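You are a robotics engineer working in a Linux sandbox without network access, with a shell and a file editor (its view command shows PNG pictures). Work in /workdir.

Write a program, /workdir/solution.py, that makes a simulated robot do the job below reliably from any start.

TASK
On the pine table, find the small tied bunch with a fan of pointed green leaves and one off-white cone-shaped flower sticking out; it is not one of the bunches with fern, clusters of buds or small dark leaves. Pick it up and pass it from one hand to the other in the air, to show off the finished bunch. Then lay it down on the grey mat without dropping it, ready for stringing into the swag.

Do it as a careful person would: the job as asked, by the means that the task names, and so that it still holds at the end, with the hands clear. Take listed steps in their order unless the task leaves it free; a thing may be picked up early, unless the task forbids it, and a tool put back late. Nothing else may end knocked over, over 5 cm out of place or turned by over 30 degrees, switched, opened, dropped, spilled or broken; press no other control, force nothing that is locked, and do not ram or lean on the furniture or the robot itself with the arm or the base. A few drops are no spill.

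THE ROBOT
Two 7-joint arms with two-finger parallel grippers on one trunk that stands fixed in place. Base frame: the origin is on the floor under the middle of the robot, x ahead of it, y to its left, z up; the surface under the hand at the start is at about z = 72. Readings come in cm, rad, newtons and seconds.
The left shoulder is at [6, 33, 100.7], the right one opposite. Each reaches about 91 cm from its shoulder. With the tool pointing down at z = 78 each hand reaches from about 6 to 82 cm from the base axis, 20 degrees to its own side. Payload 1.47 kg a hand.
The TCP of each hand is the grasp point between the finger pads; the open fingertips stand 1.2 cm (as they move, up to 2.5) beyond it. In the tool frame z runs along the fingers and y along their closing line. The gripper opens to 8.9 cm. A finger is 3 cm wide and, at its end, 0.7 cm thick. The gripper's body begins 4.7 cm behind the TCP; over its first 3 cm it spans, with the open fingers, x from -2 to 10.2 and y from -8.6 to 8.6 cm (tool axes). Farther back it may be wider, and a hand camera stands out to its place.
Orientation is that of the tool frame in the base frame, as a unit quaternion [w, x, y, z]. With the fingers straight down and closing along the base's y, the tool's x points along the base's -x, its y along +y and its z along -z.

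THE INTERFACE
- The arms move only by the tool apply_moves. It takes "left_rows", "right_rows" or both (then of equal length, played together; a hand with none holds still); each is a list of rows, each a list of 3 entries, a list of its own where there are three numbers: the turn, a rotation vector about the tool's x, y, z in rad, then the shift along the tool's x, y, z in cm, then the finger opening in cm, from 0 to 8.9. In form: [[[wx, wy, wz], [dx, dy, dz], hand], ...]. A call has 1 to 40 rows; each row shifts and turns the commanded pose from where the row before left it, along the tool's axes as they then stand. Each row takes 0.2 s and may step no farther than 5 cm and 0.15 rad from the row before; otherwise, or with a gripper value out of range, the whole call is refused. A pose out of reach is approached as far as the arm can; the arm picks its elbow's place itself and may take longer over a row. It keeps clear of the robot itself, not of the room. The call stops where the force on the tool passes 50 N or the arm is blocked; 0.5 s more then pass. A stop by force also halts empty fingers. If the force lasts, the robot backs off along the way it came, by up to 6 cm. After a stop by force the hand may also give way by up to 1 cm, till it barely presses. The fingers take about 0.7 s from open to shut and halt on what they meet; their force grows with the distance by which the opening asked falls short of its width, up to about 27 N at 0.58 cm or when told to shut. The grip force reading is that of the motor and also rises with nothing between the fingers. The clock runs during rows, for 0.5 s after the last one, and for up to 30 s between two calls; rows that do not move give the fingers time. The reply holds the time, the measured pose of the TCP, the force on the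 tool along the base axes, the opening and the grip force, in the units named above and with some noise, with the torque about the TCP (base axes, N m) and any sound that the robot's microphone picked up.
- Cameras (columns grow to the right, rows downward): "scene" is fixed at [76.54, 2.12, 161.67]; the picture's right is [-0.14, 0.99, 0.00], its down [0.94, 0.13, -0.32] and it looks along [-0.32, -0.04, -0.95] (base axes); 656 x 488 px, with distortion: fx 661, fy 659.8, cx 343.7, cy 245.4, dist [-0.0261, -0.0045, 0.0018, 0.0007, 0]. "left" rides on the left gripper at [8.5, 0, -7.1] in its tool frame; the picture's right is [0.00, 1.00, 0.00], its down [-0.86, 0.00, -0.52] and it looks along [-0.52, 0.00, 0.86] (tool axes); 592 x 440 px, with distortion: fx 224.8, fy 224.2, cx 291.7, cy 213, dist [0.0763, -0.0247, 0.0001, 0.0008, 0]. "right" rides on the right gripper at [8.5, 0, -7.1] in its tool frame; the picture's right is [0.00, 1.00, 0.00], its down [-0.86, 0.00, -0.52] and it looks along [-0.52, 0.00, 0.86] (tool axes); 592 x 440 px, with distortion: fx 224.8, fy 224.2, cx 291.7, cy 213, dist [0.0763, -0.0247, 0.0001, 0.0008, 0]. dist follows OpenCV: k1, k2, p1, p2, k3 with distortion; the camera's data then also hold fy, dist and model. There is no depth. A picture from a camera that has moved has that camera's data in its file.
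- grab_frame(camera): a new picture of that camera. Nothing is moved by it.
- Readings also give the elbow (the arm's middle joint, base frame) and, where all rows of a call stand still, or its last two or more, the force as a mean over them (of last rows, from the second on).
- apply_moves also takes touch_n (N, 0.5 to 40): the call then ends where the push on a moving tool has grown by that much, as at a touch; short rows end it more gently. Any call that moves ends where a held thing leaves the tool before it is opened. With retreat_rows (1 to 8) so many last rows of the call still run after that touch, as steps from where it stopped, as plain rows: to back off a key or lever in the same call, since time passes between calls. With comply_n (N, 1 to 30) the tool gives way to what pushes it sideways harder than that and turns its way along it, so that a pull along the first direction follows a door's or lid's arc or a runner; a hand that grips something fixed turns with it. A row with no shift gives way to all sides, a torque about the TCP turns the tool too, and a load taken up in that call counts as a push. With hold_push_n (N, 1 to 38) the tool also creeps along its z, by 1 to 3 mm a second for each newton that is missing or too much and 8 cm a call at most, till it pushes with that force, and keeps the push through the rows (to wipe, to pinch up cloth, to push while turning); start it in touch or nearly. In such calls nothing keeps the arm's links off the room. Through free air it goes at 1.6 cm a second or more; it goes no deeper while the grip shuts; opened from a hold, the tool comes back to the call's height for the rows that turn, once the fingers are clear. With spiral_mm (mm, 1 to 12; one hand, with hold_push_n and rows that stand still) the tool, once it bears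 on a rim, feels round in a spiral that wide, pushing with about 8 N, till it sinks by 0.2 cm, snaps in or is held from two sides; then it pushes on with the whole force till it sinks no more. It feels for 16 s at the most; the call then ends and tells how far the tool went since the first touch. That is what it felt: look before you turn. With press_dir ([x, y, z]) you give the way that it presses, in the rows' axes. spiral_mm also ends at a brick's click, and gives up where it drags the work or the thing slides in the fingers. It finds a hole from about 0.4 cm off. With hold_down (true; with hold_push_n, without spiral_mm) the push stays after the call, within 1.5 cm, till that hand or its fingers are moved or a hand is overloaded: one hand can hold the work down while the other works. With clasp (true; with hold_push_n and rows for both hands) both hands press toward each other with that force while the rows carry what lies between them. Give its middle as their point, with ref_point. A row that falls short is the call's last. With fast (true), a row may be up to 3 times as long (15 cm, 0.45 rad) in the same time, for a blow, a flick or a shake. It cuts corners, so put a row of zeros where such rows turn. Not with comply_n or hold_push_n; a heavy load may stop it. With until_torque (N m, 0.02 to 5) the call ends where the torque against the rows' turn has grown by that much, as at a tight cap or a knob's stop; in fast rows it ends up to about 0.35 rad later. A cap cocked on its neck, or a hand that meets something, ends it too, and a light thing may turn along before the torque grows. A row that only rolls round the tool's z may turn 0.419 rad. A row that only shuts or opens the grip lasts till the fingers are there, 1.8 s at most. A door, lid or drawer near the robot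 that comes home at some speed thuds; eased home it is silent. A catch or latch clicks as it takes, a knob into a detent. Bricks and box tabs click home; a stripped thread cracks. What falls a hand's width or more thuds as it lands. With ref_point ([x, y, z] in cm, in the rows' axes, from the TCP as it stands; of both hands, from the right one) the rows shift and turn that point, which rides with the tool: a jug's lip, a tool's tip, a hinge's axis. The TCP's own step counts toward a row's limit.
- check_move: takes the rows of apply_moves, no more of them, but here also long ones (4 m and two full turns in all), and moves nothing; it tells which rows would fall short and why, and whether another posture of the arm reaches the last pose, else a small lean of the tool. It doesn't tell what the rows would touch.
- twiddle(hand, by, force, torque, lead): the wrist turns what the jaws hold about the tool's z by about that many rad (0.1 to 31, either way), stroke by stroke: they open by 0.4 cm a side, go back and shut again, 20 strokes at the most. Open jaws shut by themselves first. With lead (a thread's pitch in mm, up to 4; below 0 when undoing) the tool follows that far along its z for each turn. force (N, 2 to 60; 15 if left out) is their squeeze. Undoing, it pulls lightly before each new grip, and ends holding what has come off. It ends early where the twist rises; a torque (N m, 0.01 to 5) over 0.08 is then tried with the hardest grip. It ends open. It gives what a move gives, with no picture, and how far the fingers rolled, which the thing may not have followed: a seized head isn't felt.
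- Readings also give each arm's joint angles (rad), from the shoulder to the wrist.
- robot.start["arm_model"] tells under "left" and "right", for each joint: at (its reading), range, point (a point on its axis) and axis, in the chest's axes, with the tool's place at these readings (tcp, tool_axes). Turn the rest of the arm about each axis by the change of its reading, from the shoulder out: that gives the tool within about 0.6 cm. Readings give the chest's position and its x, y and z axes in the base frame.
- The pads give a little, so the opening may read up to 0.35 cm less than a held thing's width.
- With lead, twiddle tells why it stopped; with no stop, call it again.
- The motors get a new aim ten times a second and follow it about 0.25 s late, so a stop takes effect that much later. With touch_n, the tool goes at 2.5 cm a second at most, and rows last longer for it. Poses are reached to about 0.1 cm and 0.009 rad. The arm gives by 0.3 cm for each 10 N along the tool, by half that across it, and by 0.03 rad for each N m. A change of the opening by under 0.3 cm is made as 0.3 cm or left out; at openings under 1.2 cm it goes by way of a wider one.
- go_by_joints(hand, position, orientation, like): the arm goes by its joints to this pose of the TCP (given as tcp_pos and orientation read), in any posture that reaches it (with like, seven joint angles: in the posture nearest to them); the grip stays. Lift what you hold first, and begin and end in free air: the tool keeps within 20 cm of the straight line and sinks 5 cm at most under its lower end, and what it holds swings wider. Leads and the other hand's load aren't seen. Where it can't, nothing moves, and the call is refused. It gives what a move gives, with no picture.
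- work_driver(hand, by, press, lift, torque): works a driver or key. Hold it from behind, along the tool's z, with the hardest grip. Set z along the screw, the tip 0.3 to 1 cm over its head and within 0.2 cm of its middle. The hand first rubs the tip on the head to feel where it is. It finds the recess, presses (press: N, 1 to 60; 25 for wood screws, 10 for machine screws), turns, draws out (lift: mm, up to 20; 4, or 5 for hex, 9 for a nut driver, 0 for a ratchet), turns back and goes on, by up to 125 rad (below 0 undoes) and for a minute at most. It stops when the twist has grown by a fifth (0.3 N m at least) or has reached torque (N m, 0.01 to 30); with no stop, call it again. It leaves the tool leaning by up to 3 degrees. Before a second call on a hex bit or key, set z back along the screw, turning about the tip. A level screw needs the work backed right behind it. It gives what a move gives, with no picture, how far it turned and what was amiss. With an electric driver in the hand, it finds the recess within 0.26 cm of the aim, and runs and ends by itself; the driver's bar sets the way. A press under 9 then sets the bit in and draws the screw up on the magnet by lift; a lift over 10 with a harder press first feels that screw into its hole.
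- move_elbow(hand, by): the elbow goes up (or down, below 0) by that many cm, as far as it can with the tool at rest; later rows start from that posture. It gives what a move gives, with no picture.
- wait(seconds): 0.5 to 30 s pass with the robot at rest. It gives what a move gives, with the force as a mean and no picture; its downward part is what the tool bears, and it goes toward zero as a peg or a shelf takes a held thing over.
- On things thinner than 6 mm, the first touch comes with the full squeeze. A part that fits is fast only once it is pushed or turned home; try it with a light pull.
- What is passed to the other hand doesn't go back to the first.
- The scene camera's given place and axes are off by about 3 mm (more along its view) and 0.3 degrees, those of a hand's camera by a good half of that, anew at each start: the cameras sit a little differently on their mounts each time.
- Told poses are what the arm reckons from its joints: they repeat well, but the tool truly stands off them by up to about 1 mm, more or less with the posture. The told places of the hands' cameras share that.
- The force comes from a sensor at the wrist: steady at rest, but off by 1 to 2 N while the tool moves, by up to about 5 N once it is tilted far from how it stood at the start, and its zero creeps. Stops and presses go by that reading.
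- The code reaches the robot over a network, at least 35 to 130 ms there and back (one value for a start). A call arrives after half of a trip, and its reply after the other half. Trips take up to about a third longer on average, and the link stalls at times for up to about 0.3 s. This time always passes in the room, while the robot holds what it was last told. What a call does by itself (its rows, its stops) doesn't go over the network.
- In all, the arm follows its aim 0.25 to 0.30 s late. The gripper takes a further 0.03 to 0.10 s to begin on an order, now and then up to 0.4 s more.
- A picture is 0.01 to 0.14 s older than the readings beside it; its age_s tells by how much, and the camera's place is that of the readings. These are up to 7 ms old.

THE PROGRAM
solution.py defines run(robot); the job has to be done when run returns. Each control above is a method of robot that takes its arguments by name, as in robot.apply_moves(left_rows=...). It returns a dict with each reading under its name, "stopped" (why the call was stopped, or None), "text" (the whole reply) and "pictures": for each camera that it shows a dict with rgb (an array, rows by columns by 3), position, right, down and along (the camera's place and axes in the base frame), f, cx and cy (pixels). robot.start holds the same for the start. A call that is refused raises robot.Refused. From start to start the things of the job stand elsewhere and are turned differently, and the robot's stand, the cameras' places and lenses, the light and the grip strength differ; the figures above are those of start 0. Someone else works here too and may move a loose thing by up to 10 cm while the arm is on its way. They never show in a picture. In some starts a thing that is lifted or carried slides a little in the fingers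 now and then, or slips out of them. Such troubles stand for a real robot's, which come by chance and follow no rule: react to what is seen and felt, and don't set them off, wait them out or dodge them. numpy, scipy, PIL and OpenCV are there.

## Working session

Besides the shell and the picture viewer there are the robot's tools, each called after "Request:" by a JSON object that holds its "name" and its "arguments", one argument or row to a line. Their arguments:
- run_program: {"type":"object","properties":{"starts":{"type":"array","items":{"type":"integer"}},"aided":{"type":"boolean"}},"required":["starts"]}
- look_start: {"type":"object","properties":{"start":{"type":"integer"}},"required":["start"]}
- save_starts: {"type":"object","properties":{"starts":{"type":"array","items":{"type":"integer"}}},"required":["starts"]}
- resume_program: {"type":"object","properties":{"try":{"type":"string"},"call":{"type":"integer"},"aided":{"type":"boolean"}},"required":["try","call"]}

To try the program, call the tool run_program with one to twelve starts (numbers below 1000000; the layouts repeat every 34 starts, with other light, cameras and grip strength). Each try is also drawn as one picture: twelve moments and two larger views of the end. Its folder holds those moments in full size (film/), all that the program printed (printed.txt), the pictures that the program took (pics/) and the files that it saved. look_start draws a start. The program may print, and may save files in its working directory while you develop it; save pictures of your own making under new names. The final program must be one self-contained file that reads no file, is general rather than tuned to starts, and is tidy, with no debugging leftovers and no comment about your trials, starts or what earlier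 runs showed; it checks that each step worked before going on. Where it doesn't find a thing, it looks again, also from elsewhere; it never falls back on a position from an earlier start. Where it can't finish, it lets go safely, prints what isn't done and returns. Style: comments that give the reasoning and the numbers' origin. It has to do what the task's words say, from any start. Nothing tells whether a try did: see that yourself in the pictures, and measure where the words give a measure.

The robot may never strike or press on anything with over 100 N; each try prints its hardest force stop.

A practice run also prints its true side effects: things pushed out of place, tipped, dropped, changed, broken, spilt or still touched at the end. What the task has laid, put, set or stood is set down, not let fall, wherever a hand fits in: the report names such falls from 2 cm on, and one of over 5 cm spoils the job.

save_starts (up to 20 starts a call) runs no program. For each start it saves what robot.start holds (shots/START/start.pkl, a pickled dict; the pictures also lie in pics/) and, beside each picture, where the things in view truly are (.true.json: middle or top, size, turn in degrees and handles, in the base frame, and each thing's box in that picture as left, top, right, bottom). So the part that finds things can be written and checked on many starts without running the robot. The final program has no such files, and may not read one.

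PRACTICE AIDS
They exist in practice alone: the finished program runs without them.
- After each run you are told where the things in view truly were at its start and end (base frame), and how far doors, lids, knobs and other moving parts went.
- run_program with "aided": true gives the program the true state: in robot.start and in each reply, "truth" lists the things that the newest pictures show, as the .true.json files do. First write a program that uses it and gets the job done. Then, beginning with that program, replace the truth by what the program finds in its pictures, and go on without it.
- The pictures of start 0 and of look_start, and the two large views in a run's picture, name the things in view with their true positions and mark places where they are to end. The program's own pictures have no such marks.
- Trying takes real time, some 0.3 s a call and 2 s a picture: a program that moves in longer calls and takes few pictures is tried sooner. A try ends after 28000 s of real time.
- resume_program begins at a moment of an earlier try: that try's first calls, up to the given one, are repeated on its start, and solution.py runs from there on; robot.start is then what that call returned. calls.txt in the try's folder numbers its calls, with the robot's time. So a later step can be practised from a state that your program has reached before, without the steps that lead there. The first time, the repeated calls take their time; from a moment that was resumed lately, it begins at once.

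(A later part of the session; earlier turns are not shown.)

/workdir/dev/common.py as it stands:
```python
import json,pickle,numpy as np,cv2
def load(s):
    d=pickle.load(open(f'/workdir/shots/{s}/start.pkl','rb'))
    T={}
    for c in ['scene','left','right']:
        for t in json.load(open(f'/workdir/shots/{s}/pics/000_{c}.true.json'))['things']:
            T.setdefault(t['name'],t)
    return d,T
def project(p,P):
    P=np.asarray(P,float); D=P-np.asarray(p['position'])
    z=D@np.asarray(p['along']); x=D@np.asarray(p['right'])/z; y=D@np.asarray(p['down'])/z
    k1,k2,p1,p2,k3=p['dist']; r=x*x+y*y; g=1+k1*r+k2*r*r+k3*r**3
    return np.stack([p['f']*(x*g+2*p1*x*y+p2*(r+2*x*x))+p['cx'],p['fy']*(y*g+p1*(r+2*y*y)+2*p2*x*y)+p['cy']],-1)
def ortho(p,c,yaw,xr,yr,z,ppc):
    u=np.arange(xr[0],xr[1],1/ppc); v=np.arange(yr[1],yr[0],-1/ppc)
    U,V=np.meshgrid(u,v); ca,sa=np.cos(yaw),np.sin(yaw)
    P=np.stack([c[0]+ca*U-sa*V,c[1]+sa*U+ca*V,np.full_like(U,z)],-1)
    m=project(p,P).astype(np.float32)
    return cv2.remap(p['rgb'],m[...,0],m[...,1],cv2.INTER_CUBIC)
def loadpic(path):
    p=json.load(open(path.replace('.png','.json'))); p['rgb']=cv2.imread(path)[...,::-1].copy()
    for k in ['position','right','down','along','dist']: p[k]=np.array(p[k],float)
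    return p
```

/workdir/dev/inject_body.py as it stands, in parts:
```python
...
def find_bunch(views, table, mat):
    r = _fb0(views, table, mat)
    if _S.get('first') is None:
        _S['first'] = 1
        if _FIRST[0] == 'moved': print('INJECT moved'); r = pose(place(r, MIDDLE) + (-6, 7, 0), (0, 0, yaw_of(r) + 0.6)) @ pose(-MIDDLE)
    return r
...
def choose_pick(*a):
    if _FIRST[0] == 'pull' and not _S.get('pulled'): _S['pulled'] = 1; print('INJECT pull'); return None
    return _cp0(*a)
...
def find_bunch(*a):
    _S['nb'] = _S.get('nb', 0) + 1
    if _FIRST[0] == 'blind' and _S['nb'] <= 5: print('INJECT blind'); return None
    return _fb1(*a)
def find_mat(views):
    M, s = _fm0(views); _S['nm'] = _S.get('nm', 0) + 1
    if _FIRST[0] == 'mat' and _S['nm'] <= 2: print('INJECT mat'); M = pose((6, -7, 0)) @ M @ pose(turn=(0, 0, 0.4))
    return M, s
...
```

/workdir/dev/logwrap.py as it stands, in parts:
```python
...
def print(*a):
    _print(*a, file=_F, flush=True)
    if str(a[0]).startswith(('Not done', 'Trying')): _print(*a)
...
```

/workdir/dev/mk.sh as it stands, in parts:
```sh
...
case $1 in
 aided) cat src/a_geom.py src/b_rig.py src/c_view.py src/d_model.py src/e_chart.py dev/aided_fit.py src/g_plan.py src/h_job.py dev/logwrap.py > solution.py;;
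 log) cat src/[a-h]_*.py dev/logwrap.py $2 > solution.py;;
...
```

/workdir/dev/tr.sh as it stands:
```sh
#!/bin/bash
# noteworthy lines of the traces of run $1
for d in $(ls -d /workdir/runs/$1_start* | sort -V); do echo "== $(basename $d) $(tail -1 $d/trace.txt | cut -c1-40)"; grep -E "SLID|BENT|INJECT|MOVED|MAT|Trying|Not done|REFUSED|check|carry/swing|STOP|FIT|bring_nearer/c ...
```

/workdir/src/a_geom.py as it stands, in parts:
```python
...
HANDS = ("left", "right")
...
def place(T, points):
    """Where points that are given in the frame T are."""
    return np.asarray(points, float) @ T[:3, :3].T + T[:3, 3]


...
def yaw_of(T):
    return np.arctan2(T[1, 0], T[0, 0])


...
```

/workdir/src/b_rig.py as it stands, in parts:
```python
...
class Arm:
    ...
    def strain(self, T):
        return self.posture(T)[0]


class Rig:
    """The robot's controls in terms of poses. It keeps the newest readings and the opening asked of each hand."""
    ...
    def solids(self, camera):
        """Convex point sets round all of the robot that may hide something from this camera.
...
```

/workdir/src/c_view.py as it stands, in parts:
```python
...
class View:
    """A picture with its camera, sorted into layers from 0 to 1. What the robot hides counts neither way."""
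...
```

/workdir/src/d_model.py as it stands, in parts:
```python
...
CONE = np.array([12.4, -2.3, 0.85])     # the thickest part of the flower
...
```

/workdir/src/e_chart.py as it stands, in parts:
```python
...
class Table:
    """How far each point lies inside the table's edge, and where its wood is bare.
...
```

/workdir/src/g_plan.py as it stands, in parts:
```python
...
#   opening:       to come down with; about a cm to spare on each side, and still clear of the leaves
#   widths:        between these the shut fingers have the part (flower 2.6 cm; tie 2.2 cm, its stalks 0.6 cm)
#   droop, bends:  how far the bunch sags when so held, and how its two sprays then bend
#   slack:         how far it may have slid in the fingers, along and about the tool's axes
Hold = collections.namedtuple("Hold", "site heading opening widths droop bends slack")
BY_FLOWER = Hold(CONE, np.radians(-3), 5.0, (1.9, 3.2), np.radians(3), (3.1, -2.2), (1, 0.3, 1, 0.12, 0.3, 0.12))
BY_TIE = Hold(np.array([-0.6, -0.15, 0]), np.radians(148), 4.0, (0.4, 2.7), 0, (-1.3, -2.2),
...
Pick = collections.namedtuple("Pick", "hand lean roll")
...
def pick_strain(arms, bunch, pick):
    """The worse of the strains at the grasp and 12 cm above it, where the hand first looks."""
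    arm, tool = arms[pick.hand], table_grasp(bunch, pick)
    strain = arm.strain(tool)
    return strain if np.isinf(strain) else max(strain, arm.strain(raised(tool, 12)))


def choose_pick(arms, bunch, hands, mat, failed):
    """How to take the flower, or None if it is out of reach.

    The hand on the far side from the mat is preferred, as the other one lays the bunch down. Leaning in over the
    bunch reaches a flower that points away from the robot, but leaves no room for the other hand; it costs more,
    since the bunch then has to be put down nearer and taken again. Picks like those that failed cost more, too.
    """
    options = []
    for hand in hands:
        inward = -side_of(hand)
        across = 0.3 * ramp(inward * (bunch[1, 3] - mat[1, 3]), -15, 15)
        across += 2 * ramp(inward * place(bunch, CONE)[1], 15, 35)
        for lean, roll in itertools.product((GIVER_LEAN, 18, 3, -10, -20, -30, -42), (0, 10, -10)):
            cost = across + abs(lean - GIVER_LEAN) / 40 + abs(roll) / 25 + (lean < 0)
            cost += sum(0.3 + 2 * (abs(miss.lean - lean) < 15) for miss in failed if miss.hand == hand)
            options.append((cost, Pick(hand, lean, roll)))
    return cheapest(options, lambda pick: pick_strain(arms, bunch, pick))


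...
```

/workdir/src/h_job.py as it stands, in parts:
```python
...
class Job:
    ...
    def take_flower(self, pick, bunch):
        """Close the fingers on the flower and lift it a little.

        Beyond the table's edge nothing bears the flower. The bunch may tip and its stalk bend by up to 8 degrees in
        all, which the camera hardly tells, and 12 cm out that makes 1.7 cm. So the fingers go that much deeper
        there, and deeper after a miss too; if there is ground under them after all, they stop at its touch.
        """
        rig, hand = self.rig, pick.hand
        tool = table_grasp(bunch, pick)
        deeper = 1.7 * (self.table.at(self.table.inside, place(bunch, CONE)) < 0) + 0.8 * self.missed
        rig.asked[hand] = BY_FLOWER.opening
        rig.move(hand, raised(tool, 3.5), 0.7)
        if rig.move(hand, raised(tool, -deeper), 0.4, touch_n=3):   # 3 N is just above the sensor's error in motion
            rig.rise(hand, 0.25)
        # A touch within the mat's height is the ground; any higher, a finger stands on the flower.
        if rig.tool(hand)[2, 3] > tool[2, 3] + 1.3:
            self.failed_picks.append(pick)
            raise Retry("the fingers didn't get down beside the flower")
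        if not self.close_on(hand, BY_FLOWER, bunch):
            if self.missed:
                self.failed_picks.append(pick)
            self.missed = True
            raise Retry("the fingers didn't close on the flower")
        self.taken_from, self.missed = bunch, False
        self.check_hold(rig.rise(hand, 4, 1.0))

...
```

```bash
cd /workdir; sed -n 1,92p src/b_rig.py; cat > dev/t12.py <<'E'
import sys,time,os,glob; sys.path.insert(0,'dev')
os.environ['OMP_NUM_THREADS']='1'
for f in sorted(glob.glob('src/[a-g]_*.py')): exec(open(f).read())
from common import load
np.set_printoptions(precision=2,suppress=True,linewidth=200)
class R: pass
def one(s):
    d,T=load(s); r=R(); r.start=d; rig=Rig(r); vs=[View(d['pictures'][c],rig.solids(c)) for c in ['scene','left','right']]
    M,sc=find_mat(vs); line='L%2d'%(s%34)
    tb=Table(vs,M); B=find_bunch(vs,tb,M)
    if B is None: return line+' NOBUNCH'
    p=choose_pick(rig.arms,B,HANDS,M,[])
    if p is None: return line+' none'
    line+=' %s cone %s yaw %d'%(tuple(p),place(B,CONE)[:2],np.degrees(yaw_of(B)))
    if p.roll or p.lean!=10:
        for lean in sorted({10,18,3,p.lean}): line+='\n      lean %d strain(0,+10,-10) %s'%(lean,np.array([pick_strain(rig.arms,B,Pick(p.hand,lean,ro)) for ro in (0,10,-10)]))
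    return line
if __name__=='__main__':
    from multiprocessing import Pool
    cv2.setNumThreads(1)
    for l in Pool(4).imap(one,range(32)): print(l)
E
python dev/t12.py
```

```text
# ---------------------------------------------------------------------------------------------------- the robot

class Arm:
    """One arm's kinematics, from the robot's own model: it lets many poses be weighed without asking the robot.

    The joints count from the shoulder; 2 swings the elbow out, 3 is the elbow, 5 bends the wrist and 6 rolls it.
    """

    def __init__(self, start, hand):
        model = start["arm_model"][hand]
        chest, tool = pose(start["chest position"]), pose(model["tcp"])
        chest[:3, :3], tool[:3, :3] = np.transpose(start["chest axes"]), np.transpose(model["tool_axes"])
        self.tool = chest @ pose(tool[:3, 3], turn_of(tool))
        self.at = np.array(model["at"])
        self.low, self.high = np.transpose(model["range"])
        self.points = place(chest, model["point"])
        self.axes = unit(np.array(model["axis"]) @ chest[:3, :3].T)
        self.cross = np.array([np.cross(np.eye(3), axis) for axis in self.axes])
        self.shoulder = self.points[0]

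    def forward(self, q):
        """The tool's pose at these joint angles, and a point and the axis of each joint."""
        angle = (np.asarray(q) - self.at)[:, None, None]
        turns = np.eye(3) + np.sin(angle) * self.cross + (1 - np.cos(angle)) * self.cross @ self.cross
        T, points, axes = np.eye(4), np.empty((7, 3)), np.empty((7, 3))
        for i in range(7):
            points[i], axes[i] = T[:3, :3] @ self.points[i] + T[:3, 3], T[:3, :3] @ self.axes[i]
            T[:3, :3] = T[:3, :3] @ turns[i]
            T[:3, 3] = points[i] - T[:3, :3] @ self.points[i]
        return T @ self.tool, points, axes

    def solve(self, T, swing):
        """Joint angles for a tool pose with joint 2 held at `swing`, or None.

        Damped least squares, begun with the elbow up, which keeps the links off the table, and with the arm turned
        toward the wrist (20 cm behind the TCP). 30 cm count as much as 1 rad, so it ends within 1 mm.
        """
        heading = bearing_of(place(T, (0, 0, -20)) - self.shoulder)
        q = np.array([heading * self.axes[0, 2] - 0.7 * swing, 0.5, swing, 1.8, 0, 0.9, 0])
        now, _, axes = self.forward(q)
        q[6] = np.arctan2(np.cross(now[:3, 0], T[:3, 0]) @ axes[6], now[:3, 0] @ T[:3, 0])
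        for _ in range(20):
            now, points, axes = self.forward(q)
            error = np.r_[(T - now)[:3, 3] / 30, turn_of(T @ inverse(now))]
            if np.abs(error).max() < 3e-3:
                q[6] = wrap(q[6])
                return q
            J = np.vstack([np.cross(axes, now[:3, 3] - points).T / 30, axes.T])
            J[:, 2] = 0
            step = J.T @ np.linalg.solve(J @ J.T + 1e-3 * np.eye(6), error)
            q += step * min(1, 0.5 / np.abs(step).max())
        return None

    def posture(self, T):
        """(strain, joint angles) for a tool pose; the strain is 0 at ease, near 1 if awkward and inf out of reach.

        Strain grows toward a stretched or folded elbow, a straight wrist and the end of the wrist's roll, where
        small corrections of the pose would no longer be possible, and toward the other arm's shoulder.
        """
        hand = place(T, [(0, 0, 0), (0, 0, -20)])
        gap = np.linalg.norm((hand - self.shoulder * (1, -1, 1))[:, :2], axis=1).min()
        if gap < 25 or np.linalg.norm(place(T, (0, 0, -15)) - self.shoulder) > 78:
            return np.inf, None
        for swing in (0, 0.7, -0.7):
            q = self.solve(T, swing)
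            if q is None:
                break
            room = np.minimum(q - self.low, self.high - q)
            if room[6] < 0.12:
                continue    # swinging the elbow out takes over some of the roll
            if room.min() < 0.08 or q[3] < 0.35:
                break
            elbow = 4 * max(0, 1.15 - q[3]) ** 2 + 8 * max(0, q[3] - 2.7) ** 2 + 0.3 * abs(swing)
            wrist = 4 * max(0, 0.4 - q[5]) ** 2 + 3 * max(0, 0.5 - room[6]) ** 2
            return elbow + wrist + 2 * ramp(gap, 35, 25) ** 2, q
        return np.inf, None

    def strain(self, T):
        return self.posture(T)[0]


class Rig:
    """The robot's controls in terms of poses. It keeps the newest readings and the opening asked of each hand."""

    def __init__(self, robot):
        self.robot = robot
        self.readings = dict(robot.start)
        self.arms = {hand: Arm(robot.start, hand) for hand in HANDS}
        self.asked = {hand: OPEN for hand in HANDS}

L 0 ('right', 10, 0) cone [ 58.32 -12.95] yaw 156
L 1 ('right', 10, 0) cone [41.98  8.14] yaw 123
L 2 ('right', 10, 0) cone [ 50.83 -21.22] yaw -174
L 3 ('left', 10, 0) cone [30.65 -1.34] yaw -128
L 4 ('right', 10, 0) cone [ 66.88 -36.77] yaw -93
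L 5 ('right', -20, 0) cone [ 82.15 -30.13] yaw -24
      lean -20 strain(0,+10,-10) [0.06 0.   1.12]
      lean 3 strain(0,+10,-10) [inf inf inf]
      lean 10 strain(0,+10,-10) [inf inf inf]
      lean 18 strain(0,+10,-10) [inf inf inf]
L 6 ('right', 10, 0) cone [ 49.57 -18.9 ] yaw -83
L 7 ('right', -30, 10) cone [ 20.92 -37.  ] yaw 115
      lean -30 strain(0,+10,-10) [0.95 0.35  inf]
      lean 3 strain(0,+10,-10) [inf inf inf]
      lean 10 strain(0,+10,-10) [inf inf inf]
      lean 18 strain(0,+10,-10) [inf inf inf]
L 8 ('right', -42, -10) cone [85.99 -1.48] yaw 49
      lean -42 strain(0,+10,-10) [ inf  inf 1.12]
      lean 3 strain(0,+10,-10) [inf inf inf]
      lean 10 strain(0,+10,-10) [inf inf inf]
      lean 18 strain(0,+10,-10) [inf inf inf]
L 9 ('right', -10, 0) cone [ 73.24 -12.19] yaw 23
      lean -10 strain(0,+10,-10) [0. 0. 0.]
      lean 3 strain(0,+10,-10) [ inf  inf 2.12]
      lean 10 strain(0,+10,-10) [inf inf inf]
      lean 18 strain(0,+10,-10) [inf inf inf]
L10 ('right', -30, 0) cone [ 82.8  -11.03] yaw 39
      lean -30 strain(0,+10,-10) [0.06 0.46 0.02]
      lean 3 strain(0,+10,-10) [inf inf inf]
      lean 10 strain(0,+10,-10) [inf inf inf]
      lean 18 strain(0,+10,-10) [inf inf inf]
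L11 ('right', 10, 0) cone [ 39.78 -54.68] yaw -28
L12 ('right', 10, 0) cone [53.01  4.24] yaw 3
L13 ('right', 10, 0) cone [ 60.35 -12.6 ] yaw 159
L14 ('right', 10, 0) cone [ 63.28 -10.09] yaw 126
L15 ('right', 3, -10) cone [ 73.62 -10.55] yaw 64
      lean 3 strain(0,+10,-10) [ inf  inf 0.17]
      lean 10 strain(0,+10,-10) [inf inf inf]
      lean 18 strain(0,+10,-10) [inf inf inf]
L16 ('right', 10, 0) cone [ 35.15 -30.39] yaw -85
L17 ('right', 10, 0) cone [ 48.94 -18.81] yaw -119
L18 ('right', 18, -10) cone [ 80.88 -14.02] yaw 131
      lean 3 strain(0,+10,-10) [inf inf inf]
      lean 10 strain(0,+10,-10) [ inf  inf 1.02]
      lean 18 strain(0,+10,-10) [ inf  inf 0.42]
L19 ('right', 10, 0) cone [ 46.69 -16.25] yaw -123
L20 ('right', -20, 0) cone [ 79.33 -33.11] yaw -34
      lean -20 strain(0,+10,-10) [0.   0.   0.26]
      lean 3 strain(0,+10,-10) [ inf 2.26  inf]
      lean 10 strain(0,+10,-10) [inf inf inf]
      lean 18 strain(0,+10,-10) [inf inf inf]
L21 ('right', -20, 0) cone [ 79.43 -42.84] yaw -43
      lean -20 strain(0,+10,-10) [0.   0.   0.63]
      lean 3 strain(0,+10,-10) [inf inf inf]
      lean 10 strain(0,+10,-10) [inf inf inf]
      lean 18 strain(0,+10,-10) [inf inf inf]
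L22 ('right', 10, 10) cone [ 48.44 -26.13] yaw -175
      lean 3 strain(0,+10,-10) [ inf 0.12  inf]
      lean 10 strain(0,+10,-10) [0.6  0.05 0.52]
      lean 18 strain(0,+10,-10) [0.68 0.15 0.39]
L23 ('right', 10, 0) cone [ 66.08 -30.83] yaw -108
L24 ('right', 10, 0) cone [ 48.88 -52.39] yaw 26
L25 ('right', 3, 0) cone [67.45 -9.19] yaw 48
      lean 3 strain(0,+10,-10) [0.   0.22 0.  ]
      lean 10 strain(0,+10,-10) [0.55  inf 0.1 ]
      lean 18 strain(0,+10,-10) [inf inf inf]
L26 ('left', 3, -10) cone [70.85 -2.44] yaw 54
      lean 3 strain(0,+10,-10) [ inf  inf 0.25]
      lean 10 strain(0,+10,-10) [ inf  inf 0.54]
      lean 18 strain(0,+10,-10) [ inf  inf 1.16]
L27 ('right', -20, 0) cone [ 80.81 -27.55] yaw -18
      lean -20 strain(0,+10,-10) [0.   0.   0.25]
      lean 3 strain(0,+10,-10) [inf inf inf]
      lean 10 strain(0,+10,-10) [inf inf inf]
      lean 18 strain(0,+10,-10) [inf inf inf]
L28 ('right', 10, 10) cone [ 80.31 -29.38] yaw -110
      lean 3 strain(0,+10,-10) [ inf 0.23  inf]
      lean 10 strain(0,+10,-10) [ inf 0.04  inf]
      lean 18 strain(0,+10,-10) [0.9 0.  inf]
L29 ('right', 10, 0) cone [ 26.41 -58.12] yaw -161
L30 ('right', 3, 10) cone [ 76.71 -23.29] yaw -17
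      lean 3 strain(0,+10,-10) [ inf 0.63  inf]
      lean 10 strain(0,+10,-10) [inf inf inf]
      lean 18 strain(0,+10,-10) [inf inf inf]
L31 ('right', 10, 0) cone [67.75 -9.77] yaw 87
```

Request:
{"name": "run_program", "arguments": {
  "starts": [28,30,26],
  "aided": true
}}

```text
start 28: the program ran to its end; ended at 89 s after 61 calls; force stops 0; side effects: none; picture: runs/027_start28/film.png
truly, at the start (base frame, cm): white hop bunch middle [86.6, -18.0, 72.5], turned -108.0 degrees; silicone glue mat middle [65.1, 15.6, 72.6], turned 135.0 degrees; dark eucalyptus bunch middle [77.4, 21.4, 73.4], turned 135.0 degrees; dark eucalyptus spray of the dark eucalyptus bunch middle [80.7, 24.5, 73.6], turned to -2.0 degrees (shut 0.0, open 30.0); short piece of twine middle [61.8, -10.8, 72.1]; main spray of the dark eucalyptus bunch middle [82.9, 27.0, 72.9], turned to -0.0 degrees (shut 0.0, open 30.0); willow leaf spray of the white hop bunch middle [81.0, -19.9, 73.0], turned to 0.1 degrees (shut 0.0, open 30.0); white hop spray of the white hop bunch middle [82.0, -25.9, 73.2], turned to -1.1 degrees (shut 0.0, open 30.0); short fern sprig middle [77.8, -7.1, 72.2], turned 135.0 degrees; main spray of the white hop bunch middle [81.2, -19.2, 72.4], turned to 0.4 degrees (shut 0.0, open 30.0)
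truly, at the end (base frame, cm): white hop bunch middle [65.2, 19.8, 73.4], turned -86.0 degrees; silicone glue mat middle [65.2, 15.5, 72.6], turned 135.0 degrees; willow leaf spray of the white hop bunch middle [60.7, 15.9, 73.6], turned to -0.0 degrees (shut 0.0, open 30.0); main spray of the white hop bunch middle [60.6, 16.6, 73.0], turned to 0.4 degrees (shut 0.0, open 30.0); white hop spray of the white hop bunch middle [63.9, 10.8, 73.7], turned to -1.0 degrees (shut 0.0, open 30.0); short piece of twine middle [61.8, -10.8, 72.1]
truly, parts that move: dark eucalyptus spray of the dark eucalyptus bunch turns from 0 (shut) to 30 (open) degrees: -2 at the start, -2 to -2 on the way, -2 at the end; main spray of the dark eucalyptus bunch turns from 0 (shut) to 30 (open) degrees: -0 at the start, -0.1 to -0 on the way, -0 at the end; willow leaf spray of the white hop bunch turns from 0 (shut) to 30 (open) degrees: 0.1 at the start, -2.3 to 0.1 on the way, -0 at the end; white hop spray of the white hop bunch turns from 0 (shut) to 30 (open) degrees: -1.1 at the start, -2.6 to 2.9 on the way, -1 at the end; main spray of the white hop bunch turns from 0 (shut) to 30 (open) degrees: 0.4 at the start, -1.3 to 0.4 on the way, 0.4 at the end; nippers handle turns from 0 (shut) to 10 (open) degrees: -0 at the start, -0 to -0 on the way, -0 at the end; leaf rosette of the leaf rosette bunch turns from 0 (shut) to 30 (open) degrees: -1 at the start, -1 to -1 on the way, -1 at the end; white bud spray of the snowberry bunch turns from 0 (shut) to 30 (open) degrees: 0.5 at the start, 0.5 to 0.5 on the way, 0.5 at the end

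start 30: the program ran to its end; ended at 76 s after 51 calls; force stops 0; side effects: none; picture: runs/027_start30/film.png
truly, at the start (base frame, cm): white hop bunch middle [65.6, -17.1, 72.5], turned -17.0 degrees; silicone glue mat middle [54.5, 19.1, 72.6], turned 135.0 degrees; willow leaf spray of the white hop bunch middle [67.6, -22.7, 73.0], turned to 0.1 degrees (shut 0.0, open 30.0); main spray of the white hop bunch middle [66.9, -22.6, 72.4], turned to 0.4 degrees (shut 0.0, open 30.0); short piece of twine middle [51.2, -7.3, 72.1]; white hop spray of the white hop bunch middle [73.5, -21.6, 73.2], turned to -1.1 degrees (shut 0.0, open 30.0); short fern sprig middle [67.2, -3.5, 72.2], turned 135.0 degrees; dark eucalyptus bunch middle [66.8, 25.0, 73.4], turned 135.0 degrees; dark eucalyptus spray of the dark eucalyptus bunch middle [70.1, 28.1, 73.6], turned to -2.0 degrees (shut 0.0, open 30.0); twine offcut middle [78.1, -6.7, 72.1]; main spray of the dark eucalyptus bunch middle [72.3, 30.5, 72.9], turned to -0.0 degrees (shut 0.0, open 30.0); wire nippers middle [84.0, -29.1, 72.5], turned 108.0 degrees; nippers handle middle [86.9, -29.1, 72.6], turned to -0.0 degrees (shut 0.0, open 10.0); bead fern bunch middle [78.2, 16.3, 72.6], turned 135.0 degrees; white bud spray of the bead fern bunch middle [81.5, 21.0, 73.9], turned to -4.5 degrees (shut 0.0, open 30.0); bead fern spray of the bead fern bunch middle [83.9, 19.4, 73.1], turned to -3.1 degrees (shut 0.0, open 30.0)
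truly, at the end (base frame, cm): white hop bunch middle [54.6, 23.3, 73.4], turned -84.0 degrees; silicone glue mat middle [54.6, 19.0, 72.6], turned 135.0 degrees; main spray of the white hop bunch middle [50.1, 20.1, 73.0], turned to 0.5 degrees (shut 0.0, open 30.0); willow leaf spray of the white hop bunch middle [50.2, 19.3, 73.6], turned to 0.0 degrees (shut 0.0, open 30.0); white hop spray of the white hop bunch middle [53.5, 14.3, 73.7], turned to -0.9 degrees (shut 0.0, open 30.0); dark eucalyptus spray of the dark eucalyptus bunch middle [70.1, 28.0, 73.6], turned to -2.0 degrees (shut 0.0, open 30.0); dark eucalyptus bunch middle [66.9, 24.9, 73.4], turned 136.0 degrees; main spray of the dark eucalyptus bunch middle [72.2, 30.5, 72.9], turned to -0.0 degrees (shut 0.0, open 30.0)
truly, parts that move: willow leaf spray of the white hop bunch turns from 0 (shut) to 30 (open) degrees: 0.1 at the start, -2.3 to 0.1 on the way, 0 at the end; main spray of the white hop bunch turns from 0 (shut) to 30 (open) degrees: 0.4 at the start, -1.3 to 0.5 on the way, 0.5 at the end; white hop spray of the white hop bunch turns from 0 (shut) to 30 (open) degrees: -1.1 at the start, -2.6 to 2 on the way, -0.9 at the end; dark eucalyptus spray of the dark eucalyptus bunch turns from 0 (shut) to 30 (open) degrees: -2 at the start, -2 to -2 on the way, -2 at the end; main spray of the dark eucalyptus bunch turns from 0 (shut) to 30 (open) degrees: -0 at the start, -0.1 to -0 on the way, -0 at the end; nippers handle turns from 0 (shut) to 10 (open) degrees: -0 at the start, -0 to -0 on the way, -0 at the end; white bud spray of the bead fern bunch turns from 0 (shut) to 30 (open) degrees: -4.5 at the start, -4.5 to -4.5 on the way, -4.5 at the end; bead fern spray of the bead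 fern bunch turns from 0 (shut) to 30 (open) degrees: -3.1 at the start, -3.1 to -3.1 on the way, -3.1 at the end

start 26: the program ran to its end; ended at 77 s after 56 calls; force stops 0; side effects: none; picture: runs/027_start26/film.png
truly, at the start (base frame, cm): white hop bunch middle [61.7, -11.0, 72.5], turned 55.0 degrees; silicone glue mat middle [58.0, 22.6, 72.6], turned 135.0 degrees; willow leaf spray of the white hop bunch middle [67.7, -10.8, 73.0], turned to 0.1 degrees (shut 0.0, open 30.0); main spray of the white hop bunch middle [67.3, -11.4, 72.4], turned to 0.3 degrees (shut 0.0, open 30.0); white hop spray of the white hop bunch middle [68.4, -4.8, 73.2], turned to -0.8 degrees (shut 0.0, open 30.0); short piece of twine middle [54.7, -3.7, 72.1]; short fern sprig middle [70.7, 0.0, 72.2], turned 135.0 degrees; dark eucalyptus bunch middle [70.3, 28.5, 73.4], turned 135.0 degrees; wire nippers middle [87.5, -25.6, 72.5], turned 108.0 degrees; dark eucalyptus spray of the dark eucalyptus bunch middle [73.7, 31.6, 73.6], turned to -2.0 degrees (shut 0.0, open 30.0); nippers handle middle [90.4, -25.5, 72.6], turned to -0.0 degrees (shut 0.0, open 10.0); twine offcut middle [81.6, -3.1, 72.1]; main spray of the dark eucalyptus bunch middle [75.8, 34.0, 72.9], turned to -0.0 degrees (shut 0.0, open 30.0)
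truly, at the end (base frame, cm): white hop bunch middle [58.3, 18.5, 73.1], turned 97.0 degrees; silicone glue mat middle [58.0, 22.6, 72.6], turned 135.0 degrees
truly, parts that move: willow leaf spray of the white hop bunch turns from 0 (shut) to 30 (open) degrees: 0.1 at the start, -2.3 to 0.1 on the way, -0.3 at the end; main spray of the white hop bunch turns from 0 (shut) to 30 (open) degrees: 0.3 at the start, -1.3 to 0.4 on the way, 0.4 at the end; white hop spray of the white hop bunch turns from 0 (shut) to 30 (open) degrees: -0.8 at the start, -2.6 to 2.1 on the way, -0.9 at the end; dark eucalyptus spray of the dark eucalyptus bunch turns from 0 (shut) to 30 (open) degrees: -2 at the start, -2 to -2 on the way, -2 at the end; nippers handle turns from 0 (shut) to 10 (open) degrees: -0 at the start, -0 to -0 on the way, -0 at the end; main spray of the dark eucalyptus bunch turns from 0 (shut) to 30 (open) degrees: -0 at the start, -0 to -0 on the way, -0 at the end; second white bud spray of the snowberry bunch turns from 0 (shut) to 30 (open) degrees: -3.8 at the start, -3.8 to -3.8 on the way, -3.8 at the end; white bud spray of the bead fern bunch turns from 0 (shut) to 30 (open) degrees: -4.5 at the start, -4.5 to -4.5 on the way, -4.5 at the end
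```

```bash
cd /workdir; dev/tr.sh 027; for s in 28 30 26; do echo "--- $s"; grep -E "take_flower/close_on|fit_lying|pass_over/carry|take_tie/close" runs/027_start$s/trace.txt | cut -c1-170; done; sed -n 1,45p runs/027_start28/trace.txt | cut -c1-170
```

```text
== 027_start26 Done: the bunch was passed from hand to 
 24  43.8 r pass_over/take_tie/close_on/grip   [61.81 -6.93 84.02] op 2.72/2.20 SLID d[-0.04 -0.   -0.01] rpy[ 0. -0. -2.]
     fit_held n=3 q=[0.75] tie [-0.02 -0.21 -0.24] cone [-0.26 -0.58  1.17] rot [ 2. -7. -1.] FIT off
== 027_start28 Done: the bunch was passed from hand to 
  9  23.0 r pick_up/take_flower/close_on/grip  [ 80.31 -29.44  75.55] op 8.87/2.07 MOVED d[-0.13 -0.57  0.4 ] rpy[-16.   6.   1.]
== 027_start30 Done: the bunch was passed from hand to 
 12  27.6 r pass_over/carry                    [57.78 -6.6  86.78] op 8.88/2.48 SLID d[ 0.01 -0.28 -0.42] rpy[-0. -2.  0.]
     fit_held n=3 q=[0.73] tie [ 0.15  0.2  -0.04] cone [0.07 0.44 1.05] rot [ 1. -5.  1.] FIT off
--- 28
     fit_lying n=1 q=[0.89] tie [ 0.27  0.54 -0.14] cone [ 0.23  0.29 -0.12] rot [ 0. -0. -1.]
     fit_lying n=1 q=[0.87] tie [ 0.21  0.44 -0.19] cone [ 0.18  0.29 -0.13] rot [ 0. -0. -1.]
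  9  23.0 r pick_up/take_flower/close_on/grip  [ 80.31 -29.44  75.55] op 8.87/2.07 MOVED d[-0.13 -0.57  0.4 ] rpy[-16.   6.   1.]
 13  31.7 r pass_over/carry                    [61.73  1.12 87.48] op 8.87/2.04
 22  43.2 r pass_over/carry                    [61.23  1.21 87.28] op 8.87/2.04
 34  61.2 l pass_over/take_tie/close_on/grip   [62.08 14.75 84.38] op 2.21/2.04
--- 30
     fit_lying n=1 q=[0.89] tie [ 0.1  -0.15 -0.07] cone [ 0.08 -0.26 -0.06] rot [ 0. -0. -1.]
     fit_lying n=1 q=[0.88] tie [ 0.11 -0.11 -0.07] cone [ 0.08 -0.28 -0.06] rot [ 0. -0. -1.]
  9  21.1 r pick_up/take_flower/close_on/grip  [ 76.68 -23.57  75.23] op 8.88/2.48
 12  27.6 r pass_over/carry                    [57.78 -6.6  86.78] op 8.88/2.48 SLID d[ 0.01 -0.28 -0.42] rpy[-0. -2.  0.]
 24  46.3 l pass_over/take_tie/close_on/grip   [58.04  6.83 83.69] op 2.20/2.48
--- 26
     fit_lying n=1 q=[0.87] tie [ 0.26 -0.07  0.01] cone [ 0.25 -0.13  0.  ] rot [ 0.  0. -0.]
     fit_lying n=1 q=[0.87] tie [ 0.19 -0.05  0.07] cone [ 0.18 -0.09  0.04] rot [ 0.  0. -0.]
  9  20.6 l pick_up/take_flower/close_on/grip  [70.62 -1.81 75.26] op 2.72/8.87
 12  26.0 l pass_over/carry                    [61.57  6.46 87.01] op 2.72/8.87
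 24  43.8 r pass_over/take_tie/close_on/grip   [61.81 -6.93 84.02] op 2.72/2.20 SLID d[-0.04 -0.   -0.01] rpy[ 0. -0. -2.]
     find_bunch n=3 q=[0.74, 0.57] tie [ 0.46  0.31 -0.11] cone [ 0.38 -0.12 -0.12] rot [ 0.  0. -2.]
  1   8.3 l pick_up/stand_aside/travel/swing   [ 44.01  32.92 103.75] op 8.87/8.87
  2   9.4 r pick_up/grip                       [ 48.43 -26.47 101.68] op 8.87/8.87
  3  15.1 r pick_up/travel/swing               [ 79.85 -29.49  87.44] op 8.87/8.87
     fit_lying n=1 q=[0.89] tie [ 0.27  0.54 -0.14] cone [ 0.23  0.29 -0.12] rot [ 0. -0. -1.]
  5  16.9 r pick_up/move                       [ 80.29 -29.54  80.37] op 8.87/8.87
     fit_lying n=1 q=[0.87] tie [ 0.21  0.44 -0.19] cone [ 0.18  0.29 -0.13] rot [ 0. -0. -1.]
  7  18.7 r pick_up/take_flower/move           [ 80.28 -29.5   78.84] op 8.87/5.00
  8  21.5 r pick_up/take_flower/move           [ 80.32 -29.43  75.46] op 8.87/5.00
  9  23.0 r pick_up/take_flower/close_on/grip  [ 80.31 -29.44  75.55] op 8.87/2.07 MOVED d[-0.13 -0.57  0.4 ] rpy[-16.   6.   1.]
 10  24.8 r pick_up/take_flower/rise/move      [ 80.26 -29.39  79.47] op 8.87/2.04
 11  26.6 l pass_over/stand_aside/travel/swing [ 38.88  52.05 103.68] op 8.87/2.04
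 13  31.7 r pass_over/carry                    [61.73  1.12 87.48] op 8.87/2.04
 14  32.8 l pass_over/sight_tie/grip           [ 38.91  52.   103.74] op 8.87/2.04
 15  34.7 l pass_over/sight_tie/travel/swing   [64.85 20.81 98.05] op 8.87/2.04
 16  36.5 l pass_over/sight_tie/move           [67.73 12.44 95.74] op 8.87/2.04
 18  38.8 l pass_over/sight_tie/move           [56.6  17.07 95.56] op 8.87/2.04
     fit_held n=2 q=[0.87] tie [ 0.1   0.01 -0.2 ] cone [ 0.1   0.01 -0.25] rot [0. 0. 0.]
 20  41.0 l pass_over/stand_aside/travel/swing [ 38.86  52.01 103.68] op 8.87/2.04
 22  43.2 r pass_over/carry                    [61.23  1.21 87.28] op 8.87/2.04
 23  44.2 l pass_over/sight_tie/grip           [ 38.88  52.02 103.67] op 8.87/2.04
 24  47.0 l pass_over/sight_tie/travel/swing   [64.7  21.14 97.8 ] op 8.87/2.04
 25  49.6 l pass_over/sight_tie/move           [67.76 12.38 95.39] op 8.87/2.04
 27  51.8 l pass_over/sight_tie/move           [56.56 17.   95.35] op 8.87/2.04
     fit_held n=2 q=[0.89] tie [-0.03 -0.01 -0.15] cone [-0.01  0.01 -0.33] rot [-0.  1.  0.]
 29  53.6 l pass_over/sight_tie/move           [62.67 15.86 89.27] op 8.87/2.04
     fit_held n=1 q=[0.82] tie [ 0.43 -0.25 -0.35] cone [ 0.48  0.03 -0.42] rot [ 2. -0.  1.]
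     fit_held n=3 q=[0.86] tie [ 0.03 -0.01 -0.05] cone [ 0.05  0.03 -0.34] rot [1. 1. 0.]
 31  55.7 l pass_over/take_tie/move            [62.82 16.57 87.83] op 3.94/2.04
 32  58.2 l pass_over/take_tie/move            [62.64 15.94 84.38] op 3.94/2.04
 33  60.0 l pass_over/take_tie/move            [62.19 14.7  84.43] op 3.94/2.04
 34  61.2 l pass_over/take_tie/close_on/grip   [62.08 14.75 84.38] op 2.21/2.04
 35  62.5 r pass_over/grip                     [61.24  1.19 87.32] op 2.21/3.40
 36  63.7 r pass_over/grip                     [61.23  1.22 87.31] op 2.21/5.51
 37  65.6 r pass_over/move                     [59.79 -2.19 90.72] op 2.21/5.51
 38  67.2 r pass_over/move                     [60.57 -8.11 95.39] op 2.21/5.51
 39  69.0 r lay_down/stand_aside/travel/swing  [ 43.94 -33.03 103.71] op 2.21/5.51
     fit_held n=3 q=[0.63, 0.68] tie [ 0.14 -0.01  0.05] cone [ 0.18  0.18 -0.13] rot [2. 0. 1.]
 44  72.7 l lay_down/carry                     [65.56 20.32 78.51] op 2.21/5.51
     fit_held n=3 q=[0.74] tie [ 0.24  0.15 -0.2 ] cone [0.19 0.3  0.6 ] rot [-1. -3.  1.]
 49  75.0 l lay_down/carry                     [64.91 20.33 78.75] op 2.21/5.51
 50  76.1 l lay_down/set_down/rise/move        [64.94 20.35 76.48] op 2.21/5.51
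 51  78.7 l lay_down/set_down/move             [64.87 20.35 75.35] op 2.21/5.51 BENT [2.9, -1.5, -1.2] STOP the force on the tool changed by as much as was as
 52  79.5 l lay_down/set_down/rise/move        [64.85 20.34 75.56] op 2.21/5.51
 53  81.1 l lay_down/set_down/move             [64.87 20.36 75.33] op 2.21/5.51 BENT [2.8, -1.5, -1.2] STOP the force on the tool changed by as much as was as
```

```bash
cd /workdir; python - <<'E'
p='src/h_job.py'; s=open(p).read()
s=s.replace("bend by up to 8 degrees in\n","bend by up to 6 degrees in\n").replace("that makes 1.7 cm","that makes 1.3 cm").replace("deeper = 1.7 * (","deeper = 1.3 * (")
open(p,'w').write(s)
p='src/g_plan.py'; s=open(p).read()
old='''    since the bunch then has to be put down nearer and taken again. Picks like those that failed cost more, too.
'''
new='''    since the bunch then has to be put down nearer and taken again. The flower is oblong in section: a roll above 0
    meets it on a slope, where it tends to twist, so that comes last. Picks like those that failed cost more, too.
'''
assert old in s; s=s.replace(old,new)
old="abs(roll) / 25 + (lean < 0)\n"; assert old in s
s=s.replace(old,"abs(roll) / 25 + (lean < 0) + 2 * (roll > 0)\n")
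old="#   widths:        between these the shut fingers have the part (flower 2.6 cm; tie 2.2 cm, its stalks 0.6 cm)\n"; assert old in s
s=s.replace(old,"#   widths:        between these the shut fingers have the part (flower 2 to 2.7 cm; tie 2.2 cm, its stalks 0.6 cm)\n")
s=s.replace("5.0, (1.9, 3.2),","5.0, (1.8, 3.2),")
open(p,'w').write(s)
E
dev/mk.sh log; awk 'length>120' src/*.py; python dev/t12.py | grep -E "^L( 7|22|28|30|15|18|26| 8)"; cat dev/t8.py | head -40
```

```text
L 7 ('right', -30, 0) cone [ 20.92 -37.  ] yaw 115
L 8 ('right', -42, -10) cone [85.99 -1.48] yaw 49
L15 ('right', 3, -10) cone [ 73.62 -10.55] yaw 64
L18 ('right', 18, -10) cone [ 80.88 -14.02] yaw 131
L22 ('right', 10, 0) cone [ 48.44 -26.13] yaw -175
L26 ('left', 3, -10) cone [70.85 -2.44] yaw 54
L28 ('right', 18, 0) cone [ 80.31 -29.38] yaw -110
L30 ('right', -10, 0) cone [ 76.71 -23.29] yaw -17
import sys,time; sys.path.insert(0,'dev')
for f in ['a_geom','b_rig','c_view','d_model','e_chart','g_plan']: exec(open(f'src/{f}.py').read())
from common import load
np.set_printoptions(precision=1,suppress=True,linewidth=200)
class R: pass
L=[]
for s in range(20):
    d,T=load(s); m=T['silicone glue mat']; b=T['white hop bunch']; M=pose(m['centre'],np.radians(m['yaw'])*UP); B=pose(b['centre'],np.radians(b['yaw'])*UP)
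    L.append((d,M,inverse(M)@B)); 
    if len(sys.argv)<2: print(s,M[:2,3],m['yaw'],'rel',(inverse(M)@B)[:2,3],round(np.degrees(yaw_of(inverse(M)@B))),'dist',round(np.linalg.norm(B[:2,3]-(6,-33))))
if len(sys.argv)>1:
  rng=np.random.default_rng(int(sys.argv[1])); stat=collections.Counter()
  def way(arm,G,goal,held): 
      return next((len(p) for p in carry_paths(arm,G,arm.posture(G)[1] if arm.posture(G)[1] is not None else arm.solve(G,0),goal,place(held,MIDDLE))),None)
  for s,(d,M0,_) in enumerate(L):
    r=R(); r.start=d; rig=Rig(r); vs=[View(d['pictures'][c],rig.solids(c)) for c in ['scene','left','right']]
    M,sc=find_mat(vs); tb=Table(vs,M); A=rig.arms; B0=M0@L[s][2]
    tb.bare|=depth_in(place(B0,RIM),tb.points)>-2
    bare0=tb.bare.copy()
    for k in range(int(sys.argv[2])):
        B=pose((M0@L[rng.integers(20)][2])[:3,3]*(1,1,0)+(*rng.normal(0,2,2),LYING_Z),rng.uniform(-np.pi,np.pi)*UP)
        if tb.at(tb.inside,place(B,MIDDLE))<3 or depth_in(place(M,MAT_RIM),place(B,RIM)).max()>0: continue
        tag='%d tie %s cone %s'%(s,B[:2,3],place(B,CONE)[:2]); p=choose_pick(A,B,HANDS,M,[])
        kind='direct'; tb.bare=bare0.copy(); tb.vacate(B)
        if p is None:
            t0=time.time(); u=choose_pull(A,B,HANDS,tb); print('PULL',tag,u,'%.1fs'%(time.time()-t0)); kind='pull'
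            if u: B=pose(u[2])@B; p=choose_pick(A,B,HANDS,M,[])
        if p is None: stat['nopick']+=1; print('NOPICK',tag); continue
        if p.lean<0:
            kind+='premove'
            G=table_grasp(B,p); held=inverse(G)@B; B=choose_rest(A,B,p,tb,M)
            if B is None: stat['norest']+=1; print('NOREST',tag); continue
            if not way(A[p.hand],raised(G,4),raised(B@inverse(held),4),held): print('NOWAY rest',tag); stat['noway1']+=1
            p=choose_pick(A,B,[p.hand],M,[])
            if p.lean<0: print('AGAIN',tag)
        G=table_grasp(B,p); held=inverse(G)@B@pose(turn=(0,0.05,0)); H=choose_meeting(A,p.hand,held,B,tb,M,[])
        if H is None: stat['nomeet']+=1; print('NOMEET',tag,p[1:]); continue
        if not way(A[p.hand],raised(G,4),H@inverse(held),held): print('NOWAY meet',tag,p.hand,p[1:]); stat['noway2']+=1
        take=receiver_poses(H)[0]; h2=inverse(take)@H; Lb=choose_berth(A[other(p.hand)],h2,H,M,[])
        if Lb is None: stat['noberth']+=1; print('NOBERTH',tag); continue
```

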